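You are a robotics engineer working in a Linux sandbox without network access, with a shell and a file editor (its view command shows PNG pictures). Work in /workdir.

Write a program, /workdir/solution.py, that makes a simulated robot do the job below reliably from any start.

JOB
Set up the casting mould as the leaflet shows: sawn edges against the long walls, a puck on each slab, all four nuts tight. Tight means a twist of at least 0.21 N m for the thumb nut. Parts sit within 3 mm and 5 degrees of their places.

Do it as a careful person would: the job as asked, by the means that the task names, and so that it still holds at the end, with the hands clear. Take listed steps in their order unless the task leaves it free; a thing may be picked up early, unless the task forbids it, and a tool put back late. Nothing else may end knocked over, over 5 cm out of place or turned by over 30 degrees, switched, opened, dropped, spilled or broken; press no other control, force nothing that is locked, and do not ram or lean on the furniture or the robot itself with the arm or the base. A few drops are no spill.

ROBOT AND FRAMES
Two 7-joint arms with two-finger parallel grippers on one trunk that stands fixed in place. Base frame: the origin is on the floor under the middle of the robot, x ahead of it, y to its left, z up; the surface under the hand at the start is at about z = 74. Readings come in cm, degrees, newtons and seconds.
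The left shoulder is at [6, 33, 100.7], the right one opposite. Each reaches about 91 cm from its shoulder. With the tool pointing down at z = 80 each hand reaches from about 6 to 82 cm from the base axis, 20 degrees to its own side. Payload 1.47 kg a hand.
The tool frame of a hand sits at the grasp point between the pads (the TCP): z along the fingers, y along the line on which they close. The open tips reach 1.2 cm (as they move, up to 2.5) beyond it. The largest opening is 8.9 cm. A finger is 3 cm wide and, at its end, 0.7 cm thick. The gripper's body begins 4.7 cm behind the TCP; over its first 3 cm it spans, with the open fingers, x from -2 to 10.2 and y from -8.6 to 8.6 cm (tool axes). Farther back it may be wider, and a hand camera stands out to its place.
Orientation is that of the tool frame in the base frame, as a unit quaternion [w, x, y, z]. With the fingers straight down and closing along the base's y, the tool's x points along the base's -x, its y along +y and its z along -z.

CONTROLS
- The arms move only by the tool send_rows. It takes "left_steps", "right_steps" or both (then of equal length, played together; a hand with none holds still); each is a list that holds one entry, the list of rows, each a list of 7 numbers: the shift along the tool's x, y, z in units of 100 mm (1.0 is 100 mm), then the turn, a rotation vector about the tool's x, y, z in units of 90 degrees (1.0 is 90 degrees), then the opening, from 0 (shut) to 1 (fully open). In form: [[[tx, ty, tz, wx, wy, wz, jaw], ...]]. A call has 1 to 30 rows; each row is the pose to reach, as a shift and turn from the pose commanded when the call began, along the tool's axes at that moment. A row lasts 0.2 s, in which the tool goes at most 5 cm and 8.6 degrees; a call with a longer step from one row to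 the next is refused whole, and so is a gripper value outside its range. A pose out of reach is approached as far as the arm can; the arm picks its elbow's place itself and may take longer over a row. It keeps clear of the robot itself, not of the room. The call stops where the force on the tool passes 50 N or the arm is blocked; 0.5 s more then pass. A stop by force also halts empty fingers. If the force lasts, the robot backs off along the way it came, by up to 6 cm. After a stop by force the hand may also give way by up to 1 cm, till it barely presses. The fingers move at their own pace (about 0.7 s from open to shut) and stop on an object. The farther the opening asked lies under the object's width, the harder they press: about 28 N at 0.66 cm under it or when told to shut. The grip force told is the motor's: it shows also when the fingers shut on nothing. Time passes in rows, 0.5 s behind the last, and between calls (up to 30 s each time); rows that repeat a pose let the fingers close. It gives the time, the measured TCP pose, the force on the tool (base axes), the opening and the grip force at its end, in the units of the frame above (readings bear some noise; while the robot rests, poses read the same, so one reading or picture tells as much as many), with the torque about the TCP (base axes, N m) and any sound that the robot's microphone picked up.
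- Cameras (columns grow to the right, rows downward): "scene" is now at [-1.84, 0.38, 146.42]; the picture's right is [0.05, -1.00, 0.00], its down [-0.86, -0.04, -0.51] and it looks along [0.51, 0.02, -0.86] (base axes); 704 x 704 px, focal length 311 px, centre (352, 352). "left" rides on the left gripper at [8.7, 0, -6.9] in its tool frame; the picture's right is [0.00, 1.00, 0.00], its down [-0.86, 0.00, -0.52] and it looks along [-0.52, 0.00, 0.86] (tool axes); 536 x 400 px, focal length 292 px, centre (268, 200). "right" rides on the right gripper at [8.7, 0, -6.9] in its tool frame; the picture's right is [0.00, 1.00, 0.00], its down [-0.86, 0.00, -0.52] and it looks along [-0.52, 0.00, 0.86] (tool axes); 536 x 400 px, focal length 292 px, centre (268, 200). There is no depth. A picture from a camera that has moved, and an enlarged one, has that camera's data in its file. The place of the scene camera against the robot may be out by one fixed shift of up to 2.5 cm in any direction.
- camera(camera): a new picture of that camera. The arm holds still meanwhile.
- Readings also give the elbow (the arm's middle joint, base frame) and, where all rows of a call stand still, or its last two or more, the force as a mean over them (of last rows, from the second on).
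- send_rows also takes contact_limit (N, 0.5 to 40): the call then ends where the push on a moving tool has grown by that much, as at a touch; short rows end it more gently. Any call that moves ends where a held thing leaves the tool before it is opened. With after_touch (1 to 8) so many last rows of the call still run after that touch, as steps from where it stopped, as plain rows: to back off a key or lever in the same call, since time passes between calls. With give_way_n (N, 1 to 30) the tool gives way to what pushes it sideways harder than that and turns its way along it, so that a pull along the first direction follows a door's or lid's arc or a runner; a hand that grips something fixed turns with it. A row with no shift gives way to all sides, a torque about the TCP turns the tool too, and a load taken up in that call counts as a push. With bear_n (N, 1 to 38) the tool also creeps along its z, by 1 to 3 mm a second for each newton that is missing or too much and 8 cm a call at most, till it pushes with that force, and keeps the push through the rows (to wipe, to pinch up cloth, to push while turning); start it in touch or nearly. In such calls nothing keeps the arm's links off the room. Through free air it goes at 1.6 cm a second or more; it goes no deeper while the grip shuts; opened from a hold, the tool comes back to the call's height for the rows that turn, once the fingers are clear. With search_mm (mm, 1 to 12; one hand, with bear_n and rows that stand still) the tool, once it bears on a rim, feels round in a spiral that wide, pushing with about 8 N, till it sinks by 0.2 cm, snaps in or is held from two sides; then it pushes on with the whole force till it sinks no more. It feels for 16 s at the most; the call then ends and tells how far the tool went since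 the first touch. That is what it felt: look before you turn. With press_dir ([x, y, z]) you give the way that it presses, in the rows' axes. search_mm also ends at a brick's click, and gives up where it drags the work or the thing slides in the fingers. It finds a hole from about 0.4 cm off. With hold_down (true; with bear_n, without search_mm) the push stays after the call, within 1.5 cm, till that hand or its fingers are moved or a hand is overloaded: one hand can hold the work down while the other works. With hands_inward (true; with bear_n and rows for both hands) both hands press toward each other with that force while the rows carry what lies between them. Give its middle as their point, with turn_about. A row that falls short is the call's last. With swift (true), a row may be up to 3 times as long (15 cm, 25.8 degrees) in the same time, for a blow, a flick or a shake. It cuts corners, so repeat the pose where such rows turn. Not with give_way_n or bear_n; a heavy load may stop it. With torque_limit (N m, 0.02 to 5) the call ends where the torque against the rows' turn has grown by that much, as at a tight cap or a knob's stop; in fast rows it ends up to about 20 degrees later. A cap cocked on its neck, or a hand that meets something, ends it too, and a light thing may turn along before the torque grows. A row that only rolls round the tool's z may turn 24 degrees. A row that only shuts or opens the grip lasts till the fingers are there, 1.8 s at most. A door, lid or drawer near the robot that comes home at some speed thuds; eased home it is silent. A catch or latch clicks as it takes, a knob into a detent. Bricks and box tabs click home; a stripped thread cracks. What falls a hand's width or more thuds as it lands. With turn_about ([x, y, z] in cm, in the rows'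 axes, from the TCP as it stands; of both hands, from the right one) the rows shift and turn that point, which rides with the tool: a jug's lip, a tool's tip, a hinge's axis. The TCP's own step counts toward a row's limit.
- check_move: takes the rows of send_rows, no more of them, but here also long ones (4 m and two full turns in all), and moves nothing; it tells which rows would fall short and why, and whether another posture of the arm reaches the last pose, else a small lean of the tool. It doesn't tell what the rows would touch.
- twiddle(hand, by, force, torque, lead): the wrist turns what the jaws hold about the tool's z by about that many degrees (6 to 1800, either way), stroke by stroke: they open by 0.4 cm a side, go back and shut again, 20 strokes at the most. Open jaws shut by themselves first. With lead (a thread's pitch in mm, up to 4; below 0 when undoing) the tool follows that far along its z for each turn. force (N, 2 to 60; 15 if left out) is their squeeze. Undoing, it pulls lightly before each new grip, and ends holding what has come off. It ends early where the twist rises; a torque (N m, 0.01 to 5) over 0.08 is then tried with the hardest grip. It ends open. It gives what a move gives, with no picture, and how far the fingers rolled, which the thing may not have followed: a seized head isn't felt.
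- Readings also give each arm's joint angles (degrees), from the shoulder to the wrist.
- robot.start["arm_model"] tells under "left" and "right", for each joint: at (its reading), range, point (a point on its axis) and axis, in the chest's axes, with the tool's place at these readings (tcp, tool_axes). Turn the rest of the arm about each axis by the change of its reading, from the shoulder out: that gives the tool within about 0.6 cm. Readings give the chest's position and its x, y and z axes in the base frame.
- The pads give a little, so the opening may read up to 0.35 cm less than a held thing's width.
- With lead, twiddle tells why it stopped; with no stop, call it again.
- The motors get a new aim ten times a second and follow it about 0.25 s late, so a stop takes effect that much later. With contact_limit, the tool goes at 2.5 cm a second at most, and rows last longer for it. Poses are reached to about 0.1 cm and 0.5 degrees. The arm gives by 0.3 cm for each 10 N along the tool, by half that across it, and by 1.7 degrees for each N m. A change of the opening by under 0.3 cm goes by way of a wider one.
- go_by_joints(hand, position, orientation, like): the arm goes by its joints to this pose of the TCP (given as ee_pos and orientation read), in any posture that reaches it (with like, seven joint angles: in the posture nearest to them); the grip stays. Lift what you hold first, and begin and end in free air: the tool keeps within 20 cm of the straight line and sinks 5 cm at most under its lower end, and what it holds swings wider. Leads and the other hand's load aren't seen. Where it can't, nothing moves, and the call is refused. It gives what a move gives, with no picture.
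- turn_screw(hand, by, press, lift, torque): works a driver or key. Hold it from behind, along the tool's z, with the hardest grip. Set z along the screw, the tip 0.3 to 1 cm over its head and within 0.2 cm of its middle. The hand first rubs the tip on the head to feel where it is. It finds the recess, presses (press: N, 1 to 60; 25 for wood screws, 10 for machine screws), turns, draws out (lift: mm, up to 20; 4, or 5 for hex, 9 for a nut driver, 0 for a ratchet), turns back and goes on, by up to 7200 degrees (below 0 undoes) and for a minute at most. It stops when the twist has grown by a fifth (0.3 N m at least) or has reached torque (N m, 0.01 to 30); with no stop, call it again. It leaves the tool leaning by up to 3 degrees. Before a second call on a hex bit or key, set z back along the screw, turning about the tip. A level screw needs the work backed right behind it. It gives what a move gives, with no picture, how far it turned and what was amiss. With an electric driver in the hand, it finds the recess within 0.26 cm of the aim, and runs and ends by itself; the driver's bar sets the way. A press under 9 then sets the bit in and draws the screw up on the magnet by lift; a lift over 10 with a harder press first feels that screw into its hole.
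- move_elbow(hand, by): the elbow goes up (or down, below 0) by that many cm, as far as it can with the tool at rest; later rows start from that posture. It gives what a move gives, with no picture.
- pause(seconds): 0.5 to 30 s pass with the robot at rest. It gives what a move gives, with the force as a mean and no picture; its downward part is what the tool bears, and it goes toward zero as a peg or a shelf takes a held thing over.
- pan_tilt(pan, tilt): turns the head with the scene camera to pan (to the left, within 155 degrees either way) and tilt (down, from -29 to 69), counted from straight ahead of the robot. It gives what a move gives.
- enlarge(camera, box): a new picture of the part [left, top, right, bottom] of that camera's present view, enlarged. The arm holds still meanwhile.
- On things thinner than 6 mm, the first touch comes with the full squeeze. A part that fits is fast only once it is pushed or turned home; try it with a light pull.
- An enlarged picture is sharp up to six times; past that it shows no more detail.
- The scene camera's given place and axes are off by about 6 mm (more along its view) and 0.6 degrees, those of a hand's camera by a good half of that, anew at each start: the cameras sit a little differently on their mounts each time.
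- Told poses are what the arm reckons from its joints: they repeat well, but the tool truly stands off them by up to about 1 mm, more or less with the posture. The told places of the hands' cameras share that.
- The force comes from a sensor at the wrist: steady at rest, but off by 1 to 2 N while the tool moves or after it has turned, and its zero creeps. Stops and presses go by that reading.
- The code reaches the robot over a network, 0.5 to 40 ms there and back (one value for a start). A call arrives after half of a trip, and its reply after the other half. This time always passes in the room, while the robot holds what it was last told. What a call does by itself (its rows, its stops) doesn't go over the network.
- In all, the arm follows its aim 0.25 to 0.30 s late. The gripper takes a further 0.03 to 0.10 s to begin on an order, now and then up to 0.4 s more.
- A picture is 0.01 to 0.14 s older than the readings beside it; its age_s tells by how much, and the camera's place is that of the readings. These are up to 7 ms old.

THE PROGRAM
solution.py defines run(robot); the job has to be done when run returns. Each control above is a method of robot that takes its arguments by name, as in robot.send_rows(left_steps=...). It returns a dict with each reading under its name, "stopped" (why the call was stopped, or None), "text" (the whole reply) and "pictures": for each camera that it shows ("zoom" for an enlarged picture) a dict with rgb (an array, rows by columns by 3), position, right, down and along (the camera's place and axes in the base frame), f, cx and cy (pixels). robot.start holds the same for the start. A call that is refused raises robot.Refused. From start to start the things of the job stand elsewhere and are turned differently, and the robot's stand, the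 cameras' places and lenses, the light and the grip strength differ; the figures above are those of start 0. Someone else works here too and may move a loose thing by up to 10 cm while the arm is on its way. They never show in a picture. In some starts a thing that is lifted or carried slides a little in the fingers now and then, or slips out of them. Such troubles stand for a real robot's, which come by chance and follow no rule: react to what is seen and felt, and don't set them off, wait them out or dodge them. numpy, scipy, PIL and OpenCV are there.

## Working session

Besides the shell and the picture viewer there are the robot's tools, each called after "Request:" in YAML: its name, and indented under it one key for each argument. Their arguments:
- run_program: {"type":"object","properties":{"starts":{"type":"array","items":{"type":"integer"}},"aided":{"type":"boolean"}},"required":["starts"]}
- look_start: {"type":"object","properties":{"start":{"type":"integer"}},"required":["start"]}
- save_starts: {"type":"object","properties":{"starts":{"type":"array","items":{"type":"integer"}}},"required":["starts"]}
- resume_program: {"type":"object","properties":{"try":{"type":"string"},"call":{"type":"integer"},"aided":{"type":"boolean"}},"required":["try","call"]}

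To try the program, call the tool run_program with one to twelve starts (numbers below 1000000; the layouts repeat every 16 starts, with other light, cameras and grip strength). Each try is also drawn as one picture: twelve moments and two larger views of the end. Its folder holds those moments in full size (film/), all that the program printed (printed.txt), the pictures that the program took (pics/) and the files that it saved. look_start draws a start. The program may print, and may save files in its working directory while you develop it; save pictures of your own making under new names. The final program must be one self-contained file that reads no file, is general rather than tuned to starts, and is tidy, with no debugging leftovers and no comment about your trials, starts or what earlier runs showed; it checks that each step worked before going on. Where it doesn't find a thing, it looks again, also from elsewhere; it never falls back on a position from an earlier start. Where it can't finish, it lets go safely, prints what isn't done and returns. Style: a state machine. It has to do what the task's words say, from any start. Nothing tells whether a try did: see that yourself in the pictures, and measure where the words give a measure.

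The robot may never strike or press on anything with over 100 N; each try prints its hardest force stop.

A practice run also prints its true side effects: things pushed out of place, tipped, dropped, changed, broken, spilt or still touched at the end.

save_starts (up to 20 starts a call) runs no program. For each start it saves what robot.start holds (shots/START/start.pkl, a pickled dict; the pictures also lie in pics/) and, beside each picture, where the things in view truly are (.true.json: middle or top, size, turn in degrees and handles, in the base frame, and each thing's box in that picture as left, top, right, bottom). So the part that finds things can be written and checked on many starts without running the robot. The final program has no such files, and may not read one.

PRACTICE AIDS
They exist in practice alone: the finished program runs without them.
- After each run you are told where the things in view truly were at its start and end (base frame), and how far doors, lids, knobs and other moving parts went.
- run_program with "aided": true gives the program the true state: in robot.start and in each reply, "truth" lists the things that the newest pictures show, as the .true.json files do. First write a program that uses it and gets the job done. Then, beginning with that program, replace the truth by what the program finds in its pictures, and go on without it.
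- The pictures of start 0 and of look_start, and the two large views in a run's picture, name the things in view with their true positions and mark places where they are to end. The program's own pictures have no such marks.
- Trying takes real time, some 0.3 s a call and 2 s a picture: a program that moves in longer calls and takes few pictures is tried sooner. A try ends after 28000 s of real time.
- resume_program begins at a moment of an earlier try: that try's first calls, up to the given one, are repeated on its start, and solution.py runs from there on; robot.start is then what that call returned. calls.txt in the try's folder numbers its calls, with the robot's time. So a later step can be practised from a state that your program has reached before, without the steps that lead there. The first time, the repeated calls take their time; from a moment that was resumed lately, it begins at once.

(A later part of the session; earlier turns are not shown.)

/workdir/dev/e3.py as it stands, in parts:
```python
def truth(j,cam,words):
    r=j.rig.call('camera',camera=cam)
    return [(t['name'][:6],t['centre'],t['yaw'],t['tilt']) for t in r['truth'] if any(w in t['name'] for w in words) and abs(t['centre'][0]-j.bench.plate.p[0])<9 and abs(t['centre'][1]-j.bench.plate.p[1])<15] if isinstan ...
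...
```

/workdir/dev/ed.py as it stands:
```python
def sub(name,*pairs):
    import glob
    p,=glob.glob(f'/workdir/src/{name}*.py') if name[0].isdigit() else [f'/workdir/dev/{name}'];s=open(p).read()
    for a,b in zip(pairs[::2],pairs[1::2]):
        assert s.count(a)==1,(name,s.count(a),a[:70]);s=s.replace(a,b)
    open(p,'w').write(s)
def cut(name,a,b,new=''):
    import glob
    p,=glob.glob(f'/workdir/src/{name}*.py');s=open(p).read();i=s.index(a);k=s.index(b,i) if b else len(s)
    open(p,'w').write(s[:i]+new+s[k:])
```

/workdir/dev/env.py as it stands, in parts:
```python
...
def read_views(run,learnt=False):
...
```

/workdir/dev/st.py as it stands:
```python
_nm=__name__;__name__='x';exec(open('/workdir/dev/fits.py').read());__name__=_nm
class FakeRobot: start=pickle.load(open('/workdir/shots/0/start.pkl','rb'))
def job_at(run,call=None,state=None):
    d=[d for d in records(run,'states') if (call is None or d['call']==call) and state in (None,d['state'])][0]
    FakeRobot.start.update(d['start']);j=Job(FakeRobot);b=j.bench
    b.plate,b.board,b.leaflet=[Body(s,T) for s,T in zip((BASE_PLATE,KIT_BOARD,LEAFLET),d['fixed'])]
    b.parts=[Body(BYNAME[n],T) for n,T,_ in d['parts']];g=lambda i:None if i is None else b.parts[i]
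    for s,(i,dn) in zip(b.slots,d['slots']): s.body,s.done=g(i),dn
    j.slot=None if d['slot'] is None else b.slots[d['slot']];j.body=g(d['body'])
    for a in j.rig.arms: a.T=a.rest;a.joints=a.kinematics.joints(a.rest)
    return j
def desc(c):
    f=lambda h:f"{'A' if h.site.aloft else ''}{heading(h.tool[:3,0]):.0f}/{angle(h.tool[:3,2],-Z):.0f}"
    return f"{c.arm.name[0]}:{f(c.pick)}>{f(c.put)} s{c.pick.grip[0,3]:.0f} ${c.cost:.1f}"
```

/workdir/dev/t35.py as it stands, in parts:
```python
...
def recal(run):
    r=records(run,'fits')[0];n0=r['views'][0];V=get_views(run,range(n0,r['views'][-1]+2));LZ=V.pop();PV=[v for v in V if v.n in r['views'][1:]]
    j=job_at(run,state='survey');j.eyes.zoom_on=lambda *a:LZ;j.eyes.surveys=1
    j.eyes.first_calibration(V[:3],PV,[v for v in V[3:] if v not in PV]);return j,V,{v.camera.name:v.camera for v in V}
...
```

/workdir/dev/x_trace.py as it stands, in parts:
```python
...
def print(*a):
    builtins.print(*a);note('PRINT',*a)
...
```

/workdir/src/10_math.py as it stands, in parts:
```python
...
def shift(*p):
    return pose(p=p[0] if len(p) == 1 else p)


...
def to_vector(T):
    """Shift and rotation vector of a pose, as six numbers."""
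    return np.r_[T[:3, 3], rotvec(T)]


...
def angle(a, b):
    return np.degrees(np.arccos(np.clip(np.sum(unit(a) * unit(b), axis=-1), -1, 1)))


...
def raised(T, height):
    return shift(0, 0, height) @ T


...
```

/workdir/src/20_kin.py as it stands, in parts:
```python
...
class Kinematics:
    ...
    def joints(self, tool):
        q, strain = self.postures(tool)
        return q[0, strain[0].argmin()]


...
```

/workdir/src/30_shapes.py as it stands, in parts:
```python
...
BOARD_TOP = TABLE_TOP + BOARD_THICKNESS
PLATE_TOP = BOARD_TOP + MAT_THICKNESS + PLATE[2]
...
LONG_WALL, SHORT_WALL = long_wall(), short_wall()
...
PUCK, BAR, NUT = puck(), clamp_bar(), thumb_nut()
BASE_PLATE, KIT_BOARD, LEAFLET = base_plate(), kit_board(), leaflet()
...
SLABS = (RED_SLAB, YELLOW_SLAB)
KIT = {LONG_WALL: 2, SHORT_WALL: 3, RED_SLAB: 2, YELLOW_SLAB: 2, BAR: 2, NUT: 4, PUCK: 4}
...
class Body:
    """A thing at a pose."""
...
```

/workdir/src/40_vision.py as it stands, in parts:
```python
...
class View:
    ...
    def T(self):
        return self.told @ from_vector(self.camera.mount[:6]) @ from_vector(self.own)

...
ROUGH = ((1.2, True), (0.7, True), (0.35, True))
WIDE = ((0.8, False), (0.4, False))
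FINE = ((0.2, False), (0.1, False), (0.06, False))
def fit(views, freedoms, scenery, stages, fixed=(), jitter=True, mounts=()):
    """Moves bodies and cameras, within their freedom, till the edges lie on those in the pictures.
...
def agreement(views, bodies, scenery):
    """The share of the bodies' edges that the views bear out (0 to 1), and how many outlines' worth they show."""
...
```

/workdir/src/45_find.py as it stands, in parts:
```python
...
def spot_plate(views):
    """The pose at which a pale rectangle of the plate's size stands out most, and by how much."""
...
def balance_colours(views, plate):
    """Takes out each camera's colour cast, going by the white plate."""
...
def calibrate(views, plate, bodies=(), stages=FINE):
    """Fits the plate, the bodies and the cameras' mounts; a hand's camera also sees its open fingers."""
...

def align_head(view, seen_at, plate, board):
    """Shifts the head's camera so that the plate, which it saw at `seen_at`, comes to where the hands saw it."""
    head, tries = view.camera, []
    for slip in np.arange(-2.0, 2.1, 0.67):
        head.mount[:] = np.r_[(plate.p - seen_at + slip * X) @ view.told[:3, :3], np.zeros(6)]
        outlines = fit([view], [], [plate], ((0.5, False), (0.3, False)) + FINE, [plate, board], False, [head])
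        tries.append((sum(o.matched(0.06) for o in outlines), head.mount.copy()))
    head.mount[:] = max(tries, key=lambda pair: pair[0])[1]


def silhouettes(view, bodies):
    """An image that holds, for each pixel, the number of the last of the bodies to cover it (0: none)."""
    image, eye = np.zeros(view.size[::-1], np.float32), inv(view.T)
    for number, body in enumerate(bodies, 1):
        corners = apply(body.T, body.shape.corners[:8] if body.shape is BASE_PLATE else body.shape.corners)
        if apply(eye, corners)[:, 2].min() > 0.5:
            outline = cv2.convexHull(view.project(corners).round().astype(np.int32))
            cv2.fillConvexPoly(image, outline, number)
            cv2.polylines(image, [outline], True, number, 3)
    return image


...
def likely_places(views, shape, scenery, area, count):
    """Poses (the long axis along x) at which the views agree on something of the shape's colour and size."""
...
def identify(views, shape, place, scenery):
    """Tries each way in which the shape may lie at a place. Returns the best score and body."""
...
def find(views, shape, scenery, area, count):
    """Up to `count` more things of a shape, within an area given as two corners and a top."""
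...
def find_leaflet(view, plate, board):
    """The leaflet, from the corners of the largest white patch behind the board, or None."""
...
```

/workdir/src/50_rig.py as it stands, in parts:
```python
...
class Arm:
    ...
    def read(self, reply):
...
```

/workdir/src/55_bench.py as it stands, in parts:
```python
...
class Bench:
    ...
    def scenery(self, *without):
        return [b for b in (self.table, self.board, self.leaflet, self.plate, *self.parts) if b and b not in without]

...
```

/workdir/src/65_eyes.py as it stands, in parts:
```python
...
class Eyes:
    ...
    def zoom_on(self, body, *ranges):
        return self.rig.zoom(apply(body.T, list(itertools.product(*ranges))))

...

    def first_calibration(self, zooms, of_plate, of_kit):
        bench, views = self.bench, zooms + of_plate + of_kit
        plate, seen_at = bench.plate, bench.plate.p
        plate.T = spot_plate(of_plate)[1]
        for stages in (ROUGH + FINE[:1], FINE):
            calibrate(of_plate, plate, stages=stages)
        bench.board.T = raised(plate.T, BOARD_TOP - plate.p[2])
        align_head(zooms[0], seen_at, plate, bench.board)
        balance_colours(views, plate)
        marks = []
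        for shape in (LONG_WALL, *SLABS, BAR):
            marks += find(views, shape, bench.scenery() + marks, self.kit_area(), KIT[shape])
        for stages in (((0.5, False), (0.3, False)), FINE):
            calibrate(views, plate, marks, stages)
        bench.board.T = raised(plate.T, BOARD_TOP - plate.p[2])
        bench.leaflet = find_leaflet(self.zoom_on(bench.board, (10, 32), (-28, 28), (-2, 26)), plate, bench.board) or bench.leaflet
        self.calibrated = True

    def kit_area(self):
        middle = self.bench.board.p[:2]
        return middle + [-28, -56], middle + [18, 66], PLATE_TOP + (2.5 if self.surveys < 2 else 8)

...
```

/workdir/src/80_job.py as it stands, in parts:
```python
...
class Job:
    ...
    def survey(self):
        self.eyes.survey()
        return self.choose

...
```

View /workdir/m.png

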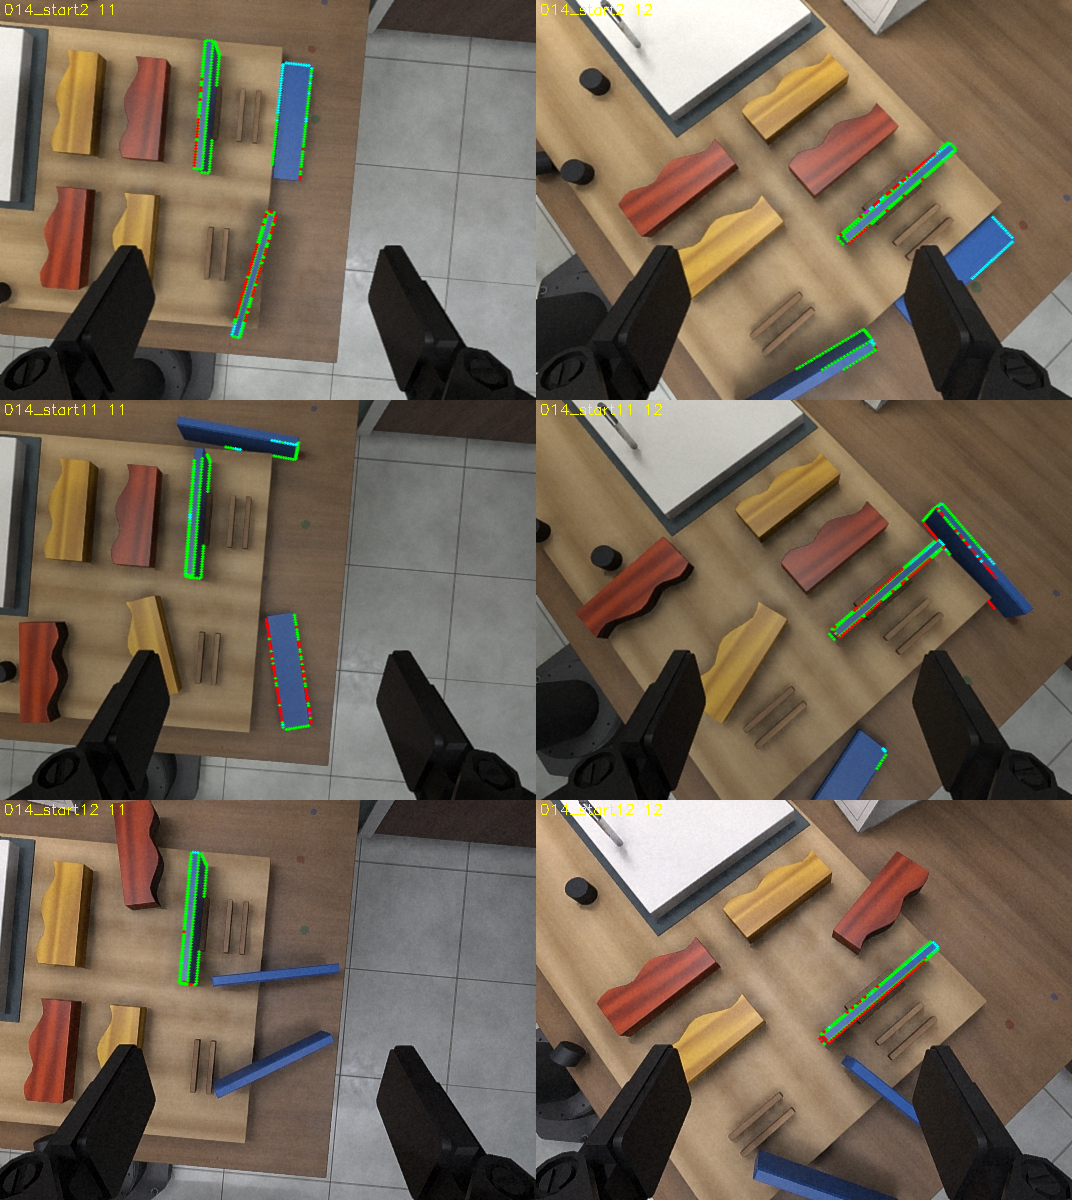

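```bash
cd /workdir/dev && cat > t42.py <<'E'
exec(open('/workdir/dev/t35.py').read().split("if __name__")[0])
run=sys.argv[1]
j,V,cams=recal(run);b=j.bench;b.parts=[]
for c in cams.values(): print(c.name,c.mount.round(2),c.balance)
print(to_vector(b.plate.T),[(v.n,v.camera.name[0],np.abs(v.own).max().round(2)) for v in V])
for shape in KIT:
    for p in likely_places(V,shape,b.scenery(),j.eyes.kit_area(),KIT[shape]+1):
        s,x=identify(V,shape,p,b.scenery());print(shape.name,p[:3,3].round(1),round(s,2),x and x.p.round(1))
    b.parts+=find(V,shape,b.scenery(),j.eyes.kit_area(),KIT[shape])
E
export OMP_NUM_THREADS=1 OPENBLAS_NUM_THREADS=1; python3 t42.py 014_start12 | sed 's/np.float64//g'; grep -A22 -m1 " plate \[" ../runs/014_start12/trace.txt | cut -c1-90; cat ../src/40_vision.py | sed -n 1,110p
```

```text
scene [-0.81  4.16 -0.89  0.82 -0.73 -0.62 -0.05 -0.56  0.08] [1.113 1.    0.919]
left [ 0.06  0.2  -0.39 -0.08  0.1   0.12  0.51 -0.01 -0.28] [1.031 1.    0.944]
right [ 0.15  0.43  0.18  0.01 -0.26 -0.16  0.33  0.14 -0.06] [0.98  1.    0.982]
[65.981 -7.96  77.085  0.002 -0.011  0.002] [(2, 's', (0.01)), (3, 's', (0.01)), (4, 's', (0.01)), (5, 'l', (0.11)), (6, 'l', (0.05)), (7, 'l', (0.04)), (8, 'l', (0.06)), (9, 'l', (0.1)), (10, 'l', (0.06)), (11, 'r', (0.07)), (12, 'r', (0.04)), (13, 'r', (0.05)), (14, 'r', (0.04)), (15, 'r', (0.05)), (16, 'r', (0.02))]
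long wall [60.  27.2 77.9] 0.75 [60.4 26.9 77. ]
long wall [65.6 35.6 77.3] 0.63 [66.5 35.1 77.1]
long wall [65.2 34.  77.9] 0.63 [66.5 35.1 77.1]
short wall [ 53.6 -54.   75.8] 0.72 [ 53.5 -54.1  75.3]
short wall [ 63.6 -53.6  76.4] 0.79 [ 63.7 -54.3  75.9]
short wall [ 68.4 -44.   77.5] 0.83 [ 68.4 -43.8  77.4]
short wall [ 82.8 -16.4  76.7] 0.46 [ 83.3 -15.8  75.8]
red slab [ 52.8 -30.   77. ] 0.63 [ 52.9 -29.1  76.3]
red slab [ 76.8 -36.8  77. ] 0.37 [ 76.3 -37.3  76.2]
red slab [ 70.8 -37.2  77.5] 0.2 [ 70.4 -37.2  77.3]
yellow slab [ 68.  -30.   77.1] 0.77 [ 67.9 -29.2  76.2]
yellow slab [ 52.4 -37.2  77.1] 0.62 [ 53.  -36.7  76.2]
yellow slab [ 50.8 -34.4  77.3] 0.21 [ 49.8 -33.3  77.1]
clamp bar [66.  20.8 77.8] 0.42 [66.1 20.5 77.7]
clamp bar [66.  14.8 77.5] 0.54 [66.  14.9 77.5]
clamp bar [ 82.8 -12.4  76.2] 0.45 [ 82.9 -12.3  76.4]
thumb nut [47.6  0.4 76.8] 0.78 [47.6  0.2 76.4]
thumb nut [41.2  6.4 75.3] 0.55 [41.2  6.3 75.1]
thumb nut [51.2 18.8 76.7] 0.51 [51.6 19.4 74.8]
thumb nut [52.4 12.4 76.8] 0.61 [52.4 12.4 76.3]
thumb nut [ 78.8 -36.4  76.5] 0.34 [ 80.1 -36.7  76.5]
puck [ 52.4 -15.6  76.4] 0.77 [ 52.3 -15.5  76.1]
puck [49.2 -7.2 76.3] 0.8 [49.2 -7.1 76.1]
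puck [42.4 -1.6 74.9] 0.73 [42.6 -1.5 74.8]
puck [ 41.6 -28.8  75.2] 0.54 [ 41.4 -28.5  74.7]
puck [ 40.  -28.8  75.3] 0.52 [ 40.5 -28.8  74.6]
#53 87s plate [65.97 -7.95 77.11 -0.01 -0.01  0.04] leaf [85.2  -7.47 74.    0.    0.   -8
#53 87s     long wall 0.70 [60.4 26.9 77.1] yaw -0 tilt 180
#53 87s     long wall 0.64 [66.4 35.1 77.1] yaw 166 tilt 180
#53 87s     short wall 0.80 [ 63.4 -53.2  76.9] yaw 102 tilt 10
#53 87s     red slab 0.72 [ 74.8 -37.5  76.8] yaw -167 tilt 1
#53 87s     red slab 0.55 [ 52.9 -29.2  76.3] yaw 0 tilt 0
#53 87s     yellow slab 0.69 [ 67.8 -29.5  76.3] yaw 0 tilt 0
#53 87s     clamp bar 0.58 [65.2 15.4 78.3] yaw -0 tilt 1
#53 87s     thumb nut 0.79 [47.6  0.2 76.5] yaw -0 tilt 0
#53 87s     thumb nut 0.60 [52.5 12.4 76.5] yaw -53 tilt 0
#53 87s     puck 0.95 [49.1 -7.1 76.2] yaw -0 tilt 0
#53 87s     puck 0.92 [ 52.3 -15.5  76.2] yaw -0 tilt 0
#53 87s     puck 0.74 [42.6 -1.5 74.8] yaw 0 tilt 0
#53 87s     puck 0.56 [ 41.6 -28.7  75.2] yaw 108 tilt 90
#53 87s STATE choose  wall 216 cpu 57
#53 87s STATE approach far long wall wall 216 cpu 57 l:-0/15>-90/15 s0 $0.8
#54 143s   > l go_by_joints {'hand': 'left'} p [58.21 26.82 91.56] z [ 0.26  0.   -0.97] f
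#55 145s   > l 6r  p [58.18 26.9  86.02] z [ 0.26  0.   -0.97] f [ 0.6 -0.5  0.5] t [0.04 
#56 145s   > view 18 left
#56 145s   track long wall 1 v [18] 0.96 d [ 0.03 -0.02  0.    0.    0.04  0.12]
#56 145s STATE pick far long wall wall 243 cpu 57
#57 147s   > l 6r  p [59.28 26.77 82.73] z [ 0.26 -0.01 -0.97] f [ 0.4 -0.4  0.7] t [0.03 
#58 150s   > l 12r {'contact_limit': 4.0} p [60.1  26.83 79.28] z [ 0.26  0.   -0.97] f [-

# ---------------------------------------------------------------------------
# Pictures, and fitting shapes to their edges
# ---------------------------------------------------------------------------

COARSE = 8
LOOK_ALIKES = {"steel": "white", "white": "steel", "red": "scarlet"}


def ramp(value, low, high):
    return np.clip((value - low) / (high - low), 0, 1)


def colour_mask(rgb, colour):
    """How well each pixel fits a colour of the kit, from 0 to 1."""
    r, g, b = np.moveaxis(np.log(rgb + 6), -1, 0)
    ruddy, warm = r - g, g - b
    if colour == "blue":
        return ramp(b - r, 0.15, 0.4)
    if colour == "red":
        return ramp(ruddy - 0.15 * warm, 0.25, 0.45)
    if colour == "scarlet":
        return ramp(ruddy - 0.6 * warm, 0.62, 0.78)
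    if colour == "yellow":
        return ramp(warm, 0.38, 0.6) * ramp(ruddy, 0.55, 0.43)
    level, grey = g - np.percentile(g[::4, ::4], 60), ramp(np.abs(r - b), 0.3, 0.12)
    if colour == "white":
        return grey * ramp(level, -0.15, 0.2)
    if colour == "steel":
        return grey * ramp(level, -0.75, -0.45)
    if colour == "black":
        return ramp(level, -0.4, -1.1)
    return np.maximum(grey * ramp(level, -0.1, -0.35), ramp(level, -0.8, -1.3) * ramp(np.abs(r - b - 0.2), 0.6, 0.45))


class Camera:
    """What has been learnt about a camera: its colour cast, and how it differs from what is told of it.

    `mount` holds three shifts, three turns, and the changes of focal length and centre in hundredths of the former.
    """

    def __init__(self, name):
        self.name, self.mount, self.balance = name, np.zeros(9), np.ones(3, np.float32)
        self.mount_spread = np.r_[np.repeat((2.0, 0.8) if name == "scene" else (0.3, 0.4), 3), 0.8, 0.3, 0.3]
        self.jitter = np.array([0.03] * 3 + [0.02] * 3 if name == "scene" else [0.06] * 3 + [0.08] * 3)


class View:
    """One picture, with the robot's parts that may hide things in it."""

    def __init__(self, picture, camera, blockers):
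        axes = np.column_stack([picture[k] for k in ("right", "down", "along")])
        self.told = pose(Rotation.from_matrix(axes).as_matrix(), picture["position"])
        self.told_f, self.told_centre = picture["f"], np.array([picture["cx"], picture["cy"]]) - 0.5
        self.raw = np.asarray(picture["rgb"])
        self.rgb = cv2.GaussianBlur(self.raw.astype(np.float32), (0, 0), 0.6)
        self.size = np.array(self.rgb.shape[1::-1])
        self.camera, self.blockers, self.masks = camera, blockers, {}
        self.own, self.jitter = np.zeros(6), camera.jitter

    f = property(lambda self: self.told_f * (1 + self.camera.mount[6] / 100))
    centre = property(lambda self: self.told_centre + self.told_f * self.camera.mount[7:] / 100)

    @property
    def T(self):
        return self.told @ from_vector(self.camera.mount[:6]) @ from_vector(self.own)

    def twin(self):
        """The same picture, with a pose that can be fitted without changing this one."""
        twin = copy.copy(self)
        twin.own = self.own.copy()
        return twin

    def project(self, points):
        q = apply(inv(self.T), points)
        return self.centre + self.f * q[..., :2] / np.maximum(q[..., 2:], 1e-3)

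    def inside(self, pixels, margin=0):
        return np.all((pixels >= margin) & (pixels <= self.size - 1 - margin), -1)

    def shows(self, points, solids=None):
        """Which points lie in the picture with nothing in front of them."""
        eye = self.T[:3, 3]
        seen = self.inside(self.project(points), 2)
        if seen.any():
            solids = Solids.joined([self.blockers] + ([solids] if solids else []))
            spots = points[seen]
            middle = spots.mean(0)
            towards = solids.T[:, :3, 3] - middle
            way = eye - middle
            off = np.linalg.norm(towards - np.clip(towards @ way / (way @ way), 0, 1)[:, None] * way, axis=1)
            spread = np.linalg.norm(spots - middle, axis=1).max()
            solids = solids.subset(off < spread + np.linalg.norm(solids.half, axis=1))
            rays = unit(eye - spots)
            seen[seen] = np.isinf(solids.first_hit(spots + 0.12 * rays, eye - 0.5 * rays))
        return seen

    def unblocked(self):
        """A coarse image of where the robot is not in the way."""
        u, v = np.meshgrid(*(np.arange(0, n + COARSE, COARSE) for n in self.size))
        rays = unit(np.c_[(np.c_[u.ravel(), v.ravel()] - self.centre) / self.f, np.ones(u.size)])
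        hits = [self.blockers.first_hit(apply(self.T, 1.5 * r), apply(self.T, 120 * r)) for r in np.array_split(rays, 8)]
        return cv2.erode(np.isinf(np.concatenate(hits)).reshape(u.shape).astype(np.float32), np.ones((3, 3)))

    def open_at(self, pixels):
        return self.inside(pixels) & (self.sample(self.unblocked, pixels / COARSE) > 0.5)

    @staticmethod
    def sample(image, pixels):
```

```bash
cd /workdir/dev && cat t12.py t11.py env.py | cut -c1-260; sed -n '/^class Freedom/,$p' ../src/40_vision.py; ls ../runs | tr '\n' ' '
```

```text
exec(open('env.py').read())
from multiprocessing import Pool
def one(k):
    V,cams,plate,board=calibrated(k);V=V[1:4]+V[5:];sc=[plate,board];TB=[Body(TABLE,shift(0,0,74))];t=time.time();out=[]
    area=(plate.p[:2]+[-28,-56],plate.p[:2]+[16,64],79.5)
    for rnd in range(2):
        for s,n in KIT.items():
            m=n-sum(b.shape is s for b in sc)
            if m and (rnd or s in (LONG_WALL,BAR)+SLABS): sc+=find(V,s,sc+TB,area,m)
        if not rnd:
            calibrate(V,plate,sc[2:],((.5,False),(.3,False)));calibrate(V,plate,sc[2:])
            sc=sc[:2]+[b for b in sc[2:] if b.score>.75]
    for s,n in KIT.items():
        F=[b for b in sc if b.shape is s]
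        T=[x for x in truth(k) if x['shape'] is s];o=[]
        for b in F:
            d=min([np.linalg.norm(b.p-x['centre']) for x in T]+[9]);x=min(T,key=lambda x:np.linalg.norm(b.p-x['centre']))
            tl=angle(b.T[:3,2],Z);tt=x['tilt']
            if s not in(NUT,)+SLABS: tl=min(tl,180-tl);tt=min(tt,180-tt)
            o.append(f'{100*b.score:.0f}'+(f'(t{tl:.0f})' if d>2 and s is NUT else f'[d{d:.2f} t{tl:.0f}/{tt}]' if d>.2 or abs(tl-tt)>4 else ''))
        out.append(s.name[:2]+' '+' '.join(o)+' MISSING'*(n-len(F)))
    print(k,f'{time.time()-t:.0f}s',' | '.join(out),flush=True)
    return k,[(b.shape.name,b.T) for b in sc]
if __name__=='__main__':
    K=[int(a) for a in sys.argv[1:]] or range(16,32)
    R=dict(Pool(2).map(one,K))
    if len(K)==16: pickle.dump(R,open('found.pkl','wb'))
exec(open('env.py').read())
S={}
for k in range(16,32):
    V,cams,plate,board=calibrated(k)
    B=[Body(t['shape'],shift(t['centre'])@turn(Z,t['yaw']+(90 if t['shape'] in(BAR,SHORT_WALL) else 0))) for t in truth(k) if t['tilt']==0]
    sol=Solids.joined([b.solids() for b in B+[plate]])
    for v in V[1:4]+V[5:]:
        im=v.rgb*v.camera.balance
        g=apply(board.T,lattice(np.arange(-21,10,2.),np.arange(-43,43,2.),[0]).reshape(-1,3));g=g[v.shows(g,sol.grown(1.2))]
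        w=View.sample(im,v.project(g)[None])[0];ref=np.median(w[:,1]);ref2=np.percentile(im[::4,::4,1],60)
        def add(n,c): S.setdefault(n,[]).append(np.c_[c,np.full(len(c),ref),np.full(len(c),ref2)])
        add('wood',w)
        g=apply(board.T,lattice([-24,-25],np.arange(-43,43,2.),[-1.4]).reshape(-1,3));g=g[v.shows(g,sol.grown(1.2))]
        if len(g): add('table',View.sample(im,v.project(g)[None])[0])
        for nm,q in (('plate top',[[0,0,0],[8,13,0],[-8,-13,0],[8,-13,0],[-8,13,0]]),('plate side',[[-9.5,y,-.7] for y in(-9,0,9)]),('mat',[[-10,0,-1.5],[0,15.5,-1.5],[0,-15.5,-1.5]])):
            p=apply(plate.T,q);p=p[v.shows(p,sol)]
            if len(p) and (nm!='plate side' or v.camera.name=='scene'): add(nm,View.sample(im,v.project(p)))
        for b in B:
            h=b.shape.half;u=np.array([-.6,-.5,.5,.6])
            for nm,q in (('top',np.c_[u*h[0],0*u-.2,0*u+h[2]]),('side',np.c_[u*h[0]*(not b.shape.round),0*u-h[1],0*u+.3]),('side',np.c_[0*u-h[0],u*.3,0*u+.3])):
                p=apply(b.T,q);n=b.T[:3,:3]@np.eye(3)[np.argmax(abs(q[0])/h)]*(1 if nm=='top' else -1)
                if n@unit(v.T[:3,3]-b.p)<.35: continue
                p=p[v.shows(p,sol)]
                if len(p): add(b.shape.name+' '+nm,View.sample(im,v.project(p)[None])[0])
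np.set_printoptions(precision=2)
for n in sorted(S):
    c=np.log(np.vstack(S[n])+6);pc=lambda x:np.percentile(x,[2,10,50,90,98])
    print(f'{n:17}',len(c),'r-g',pc(c[:,0]-c[:,1]),'g-b',pc(c[:,1]-c[:,2]),'lv',pc(c[:,1]-c[:,4]))
from common import *
import sys,time
for _f in sorted(glob.glob('/workdir/src/[0-9]*.py')): exec(compile(open(_f).read(),_f,'exec'))
np.set_printoptions(precision=3,suppress=True,linewidth=170)
def draw(v,outs,sc=2,tol=.7):
    im=cv2.resize(v.raw,None,fx=sc,fy=sc,interpolation=cv2.INTER_CUBIC)
    for o in outs:
        if o.view is not v or not len(o.points): continue
        m,w,_=o.misfit()
        for p,f,e in zip(v.project(w),o.found,m):
            c=(0,255,0) if f and abs(e)<tol else ((255,0,0) if e>0 else (0,255,255)) if f else (255,0,255)
            cv2.circle(im,tuple(np.round(((p+.5)*sc-.5)*8).astype(int)),8,c,-1,cv2.LINE_AA,3)
    return im
def read_views(run,learnt=False):
    f=open(glob.glob(f'/workdir/runs/{run}/views.pkl')[0],'rb');V=[];cams={n:Camera(n) for n in ('left','right','scene')}
    while True:
        try: d=pickle.load(f)
        except Exception: break
        T=d['told'] if d['cam']=='scene' else d['tools'][d['cam']][0]@HAND_CAMERA;c=cams[d['cam']]
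        v=View(dict(rgb=cv2.imdecode(d['png'],1)[...,::-1].copy(),position=T[:3,3],right=T[:3,0],down=T[:3,1],along=T[:3,2],f=d['f'],cx=d['centre'][0]+.5,cy=d['centre'][1]+.5),c,Solids(arrays=d['blockers']))
        if learnt: c.mount[:6]=d['mount'][:6];c.balance[:]=d['balance']
        v.tools=d['tools'];v.n=len(V);V.append(v)
    return V,cams
NAMES={'long mould wall':LONG_WALL,'short mould wall':SHORT_WALL,'red live-edge slab':RED_SLAB,'yellow live-edge slab':YELLOW_SLAB,'hold-down puck':PUCK,'clamp bar':BAR,'thumb nut':NUT}
def truth(start):
    out=[]
    for f in glob.glob(f'/workdir/shots/{start%16}/pics/*.true.json'):
        for t in json.load(open(f))['things']:
            if not any(np.allclose(t['centre'],o['centre']) for o in out): t['shape']=NAMES[t['name']];out.append(t)
    return out
def survey_run(k): return f'00[789]_start{k}'
CENTRE={0:(51,-3),1:(76,7),3:(76,7),8:(76,7),2:(71,7),4:(71,7),5:(71,-3),7:(71,-3),6:(76,2),9:(76,-3),15:(76,-3),10:(71,-8),11:(71,2),12:(66,-8),13:(66,12),14:(66,-3)}
def calibrated(k):
    V,cams=read_views(survey_run(k));P,B,C,O=pickle.load(open('/workdir/dev/cal.pkl','rb'))[k]
    for n,(m,b) in C.items(): cams[n].mount[:len(m)]=m;cams[n].balance=b
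    for v,o in zip(V,O): v.own[:]=o
    return V,cams,Body(BASE_PLATE,P),Body(KIT_BOARD,B)
BYNAME={s.name:s for s in list(KIT)+[BASE_PLATE,KIT_BOARD]}
def crops(V,b,sc,n=5,size=300,mask=False):
    ims=[];others=Solids.joined([c.solids() for c in sc if c is not b])
    for v in best_views(V,b,sc,n):
        o=Outline(v,b,sc).search(.1);px=v.project(apply(b.T,b.shape.corners));c=(px.min(0)+px.max(0))/2;w=np.ptp(px,axis=0).max()*.6+8;s=size/2/w
        M=np.array([[s,0,size/2-s*c[0]],[0,s,size/2-s*c[1]]]);im=cv2.warpAffine(v.raw,M,(size,size),flags=cv2.INTER_CUBIC)
        if mask: im=cv2.warpAffine((255*np.dstack([v.mask(b.shape.colour)]*3)).astype(np.uint8),M,(size,size))
        for p,f in zip(o.pixels,o.found): cv2.circle(im,tuple(((p*s+M[:,2])*8).astype(int)),7,(0,255,0) if f else (255,0,255),-1,cv2.LINE_AA,3)
        ims.append(im)
    return ims+[np.zeros((size,size,3),np.uint8)]*(n-len(ims))
exec(open('/workdir/dev/plan.py').read())
class Freedom:
    """How far some bodies may be off together: three shifts and three turns in the axes of a frame."""

    def __init__(self, bodies, spread, frame=None):
        self.bodies = bodies if isinstance(bodies, list) else [bodies]
        self.frame = shift(self.bodies[0].p) if frame is None else frame
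        self.spread, self.value = np.array(spread, float), np.zeros(6)

    def motion(self):
        return self.frame @ from_vector(self.value) @ inv(self.frame)


def lever(gradient, points, origin, axes):
    return np.c_[gradient @ axes, np.radians(np.cross(points - origin, gradient) @ axes)]


ROUGH = ((1.2, True), (0.7, True), (0.35, True))
WIDE = ((0.8, False), (0.4, False))
FINE = ((0.2, False), (0.1, False), (0.06, False))


def fit(views, freedoms, scenery, stages, fixed=(), jitter=True, mounts=()):
    """Moves bodies and cameras, within their freedom, till the edges lie on those in the pictures.

    `scenery` lists the bodies that may hide edges; `fixed` bodies are matched but stay.
    """
    bodies = list(dict.fromkeys([b for f in freedoms for b in f.bodies] + list(fixed)))
    origin = {b: b.T for b in bodies}
    shaky = list(views) if jitter else []
    blocks = ([(f, f.value, f.spread) for f in freedoms] + [(v, v.own, v.jitter) for v in shaky]
              + [(c, c.mount, c.mount_spread) for c in mounts])
    ends = np.cumsum([len(value) for _, value, _ in blocks])
    columns = {owner: np.arange(end - len(value), end) for (owner, value, _), end in zip(blocks, ends)}
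    prior = 1 / np.concatenate([spread for _, _, spread in blocks]) ** 2
    outlines = []
    for reach, by_colour in stages:
        outlines = [Outline(v, b, scenery, by_colour and bool(b.shape.colour)).search(reach) for b in bodies for v in views]
        outlines = [o for o in outlines if o.found.any()]
        for tightness in (1.0, 0.6, 0.35, 0.25):
            system = np.diag(prior)
            pull = -prior * np.concatenate([value for _, value, _ in blocks])
            for o in outlines:
                miss, points, gradient = o.misfit()
                noise = np.hypot(0.6, 0.04 * o.scale) if by_colour else np.hypot(0.25, 0.01 * o.scale)
                tolerance = np.maximum(tightness * reach * o.scale, 1.5 * noise)
                weight = o.found * o.share / noise ** 2 / (1 + (miss / tolerance) ** 2) ** 2
                owners = [f for f in freedoms if o.body in f.bodies]
                levers = [lever(gradient, points, apply(f.frame, f.value[:3]), f.frame[:3, :3]) for f in owners]
                eye = o.view.T
                lens = np.c_[np.sum((o.pixels - o.view.centre) * o.normal, 1), o.view.f * o.normal] / 100
                for owner in (o.view, o.view.camera):
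                    if owner in columns:
                        owners.append(owner)
                        levers.append(np.c_[-lever(gradient, points, eye[:3, 3], eye[:3, :3]), lens][:, :len(columns[owner])])
                if owners:
                    J, at = np.hstack(levers), np.concatenate([columns[owner] for owner in owners])
                    system[np.ix_(at, at)] += J.T @ (J * weight[:, None])
                    pull[at] -= J.T @ (weight * miss)
            step = np.linalg.solve(system, pull)
            for owner, value, _ in blocks:
                value += step[columns[owner]]
            for body in bodies:
                body.T = origin[body]
                for f in freedoms:
                    if body in f.bodies:
                        body.T = f.motion() @ body.T
    return outlines


def agreement(views, bodies, scenery):
    """The share of the bodies' edges that the views bear out (0 to 1), and how many outlines' worth they show."""
    shares = []
    for by_colour, tolerance in ((True, 0.15), (False, 0.07)):
        outlines = [Outline(v, b, scenery, by_colour).search(1.5 * tolerance + b.shape.chamfer / 2) for v in views for b in bodies]
        shown = sum(o.length.sum() for o in outlines)
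        shares.append(sum(o.matched(tolerance + o.body.shape.chamfer / 2) for o in outlines) / (shown + 0.5))
    return np.mean(shares), sum(o.length.sum() / (o.whole + 1e-6) for o in outlines)


def track(views, bodies, spread, frame, scenery, enough=0.85, leaps=()):
    """Fits bodies that move as one, from near by and if need be from further off. Returns their agreement.

    `leaps` are larger shifts that they may have made.
    """
    start, tries = [b.T for b in bodies], []
    ways = [(stages, np.zeros(3)) for stages in (FINE, ROUGH[1:] + FINE, WIDE + FINE, ((2.0, True),) + ROUGH + FINE)]
    for stages, leap in ways + [(WIDE + FINE, leap) for leap in leaps]:
        for body, T in zip(bodies, start):
            body.T = shift(leap) @ T
        fit(views, [Freedom(bodies, spread, frame)], scenery, stages, jitter=False)
        doubt = 0.02 * bool(tries) + 0.04 * min(1, bodies[0].moved_since(start[0]))
        tries.append((agreement(views, bodies, scenery)[0] - doubt, [b.T for b in bodies]))
        if tries[-1][0] > enough:
            break
    score, poses = max(tries, key=lambda pair: pair[0])
    for body, T in zip(bodies, poses):
        body.T = T
    return score
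002_start0 003_start1 003_start2 003_start3 003_start4 003_start5 003_start6 004_start0 005_start0 006_start17 006_start20 007_start17 008_start16 008_start18 008_start19 008_start20 008_start21 008_start22 008_start23 008_start24 008_start25 008_start26 008_start27 008_start28 009_start29 009_start30 009_start31 010_start0 010_start1 010_start13 011_start1 012_start0 013_start0 013_start1 013_start13 014_start0 014_start1 014_start11 014_start12 014_start13 014_start2 014_start4 014_start7 015_start4 016_start4 
```

```bash
cd /workdir/dev && python3 - <<'E'
from ed import *
cut('45','def align_head','def silhouettes','''def align_head(views, offset, bodies):
    """Fits the head's camera to the plate and other bodies that the hands have measured, from a rough offset."""
    head, tries = views[0].camera, []
    for slip in (0, 1.2, -1.2, 2.4, -2.4):
        head.mount[:] = np.r_[(offset + slip * X) @ views[0].told[:3, :3], np.zeros(6)]
        for stages in (((2.0, True),) + ROUGH, WIDE[1:] + FINE):
            balance_colours(views, bodies[0])
            fit(views, [], bodies, stages, bodies, False, [head])
        tries.append((agreement(views, bodies, bodies)[0], head.mount.copy()))
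        if tries[-1][0] > 0.72:
            break
    head.mount[:] = max(tries, key=lambda pair: pair[0])[1]
    balance_colours(views, bodies[0])


''')
cut('65','    def first_calibration','        bench.leaflet = find_leaflet(self.zoom_on(bench.board','''    def first_calibration(self, zooms, of_plate, of_kit):
        """Learns how the cameras sit: those of the hands by the plate, then all by the large parts."""
        bench, close_ups = self.bench, of_plate + of_kit
        plate, seen_at = bench.plate, bench.plate.p
        plate.T = spot_plate(of_plate)[1]
        for stages in (ROUGH + FINE[:1], FINE):
            calibrate(of_plate, plate, stages=stages)
        bench.board.T = raised(plate.T, BOARD_TOP - plate.p[2])
        balance_colours(close_ups, plate)
        marks = []
        for shape in (LONG_WALL, *SLABS, BAR):
            marks += find(close_ups, shape, bench.scenery() + marks, self.kit_area(), KIT[shape])
        calibrate(close_ups, plate, marks, ((0.5, False), (0.3, False), (0.15, False)))
        align_head(zooms, plate.p - seen_at, [plate, *marks])
        calibrate(zooms + close_ups, plate, marks, FINE)
        bench.board.T = raised(plate.T, BOARD_TOP - plate.p[2])
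''')
E
cat > t43.py <<'E'
exec(open('/workdir/dev/st.py').read())
from multiprocessing import Pool
def surveyed(run):
    k=int(run.split('start')[1])%16
    V,cams=read_views(run)
    n=[i for i,v in enumerate(V) if v.camera.name!='scene'][0];m=n
    while m<len(V) and V[m].camera.name!='scene' and m<n+12: m+=1
    old=run<'010';zooms=V[1:4] if old else V[n-3:n];H=V[n:m]
    P=np.r_[CENTRE[k],77.1]
    def miss(v): return angle(v.T[:3,2],P-v.T[:3,3])
    PV=[v for v in H if miss(v)<10]
    j=Job(FakeRobot);b=j.bench;T=spot_plate([V[0]])[1]
    b.plate,b.board=Body(BASE_PLATE,T),Body(KIT_BOARD,raised(T,BOARD_TOP-PLATE_TOP));balance_colours([V[0]],b.plate)
    b.leaflet=Body(LEAFLET,shift(P[0]+18,P[1],74));j.eyes.zoom_on=lambda *a:V[4 if old else m];j.eyes.surveys=1
    j.eyes.tour=lambda:(zooms,PV,[v for v in H if v not in PV])
    j.eyes.survey();j.V=zooms+H
    for a in j.rig.arms: a.T=a.rest;a.joints=a.kinematics.joints(a.rest)
    return j,cams,k,P
def one(run):
    t=time.time();j,cams,k,P=surveyed(run);b=j.bench;out=[]
    for s,n in KIT.items():
        F=[x for x in b.parts if x.shape is s];T=[x for x in truth(k) if x['shape'] is s];o=[]
        for x in F:
            d=min([np.linalg.norm(x.p-y['centre']) for y in T]+[9])
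            if x.score<.75 or .25<d<2 or (d>2 and s is not NUT): o.append(f'{100*x.score:.0f}'+(f'[d{d:.1f}]' if d>.25 else ''))
        if o or n>len(F): out.append(s.name[:2]+' '+' '.join(o)+' MISSING'*(n-len(F)))
    print(run[:3],run[9:],f'{time.time()-t:.0f}s',(100*(b.plate.p-P)[:2]).round(),f"h{np.linalg.norm(cams['scene'].mount[:3]):.1f} {agreement(j.V[:3],b.parts,b.scenery())[0]:.2f} m{np.mean([x.score for x in b.parts]):.2f}",' | '.join(out),flush=True)
    return run,[(x.shape.name,x.T) for x in b.scenery()]
if __name__=='__main__':
    runs=sys.argv[1:] or sorted(os.path.basename(p) for g in ('00[789]','010','014') for p in glob.glob(f'/workdir/runs/{g}_*'))
    R=dict(Pool(2).map(one,runs,1))
    if not sys.argv[1:]: pickle.dump(R,open('/workdir/dev/found2.pkl','wb'))
E
export OMP_NUM_THREADS=1 OPENBLAS_NUM_THREADS=1; timeout 570 python3 t43.py 2>&1 | tail -40
```

```text
007 17 17s [-3.  7.] h2.0 0.80 m0.89 th 73[d9.0]
008 16 21s [5. 2.] h1.7 0.81 m0.88 re 74
008 19 15s [1. 2.] h1.5 0.82 m0.91 
008 18 19s [-4.  2.] h1.8 0.84 m0.89 pu 61
008 21 15s [-1.  1.] h1.6 0.84 m0.91 
008 20 15s [-4.  7.] h1.2 0.92 m0.93 
008 23 17s [1. 4.] h1.6 0.84 m0.90 
008 22 18s [-3. 13.] h1.9 0.85 m0.89 th 72
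008 24 16s [-3.  3.] h1.3 0.82 m0.90 
008 25 20s [-0. -6.] h2.7 0.79 m0.89 ye 74 | th 69
008 26 18s [-2. -3.] h1.7 0.75 m0.89 lo 59[d0.9]
008 27 17s [-2.  1.] h2.3 0.87 m0.91 
009 29 16s [ 5. 13.] h1.5 0.83 m0.88 sh 97[d0.5] | re 75[d0.3] | pu 78[d0.3]
008 28 20s [-2.  5.] h2.5 0.78 m0.91 re  MISSING | ye 74
009 30 18s [-2.  1.] h2.4 0.72 m0.89 sh 97[d0.5] 96[d0.5] 96[d0.8] | re 76[d0.3] 75 | pu  MISSING
009 31 19s [-3.  4.] h2.5 0.83 m0.91 
010 1 17s [-1.  6.] h1.7 0.88 m0.90 th 75[d9.0]
010 0 19s [-1.  6.] h0.9 0.84 m0.88 
010 13 18s [-2.  1.] h2.2 0.81 m0.88 
014 0 19s [-0.  7.] h0.9 0.83 m0.88 
014 1 17s [-2.  4.] h1.6 0.89 m0.90 
014 11 19s [-4.  4.] h1.3 0.84 m0.91 sh 89[d0.3] MISSING | ye 75
014 12 19s [-2.  5.] h1.6 0.83 m0.90 
014 13 21s [-2.  0.] h2.2 0.82 m0.88 th 72[d9.0]
014 2 18s [-5.  7.] h2.4 0.82 m0.88 pu 59
014 4 18s [1. 4.] h2.0 0.89 m0.92 th 75[d6.4]
014 7 17s [-4.  1.] h1.5 0.87 m0.91 
```

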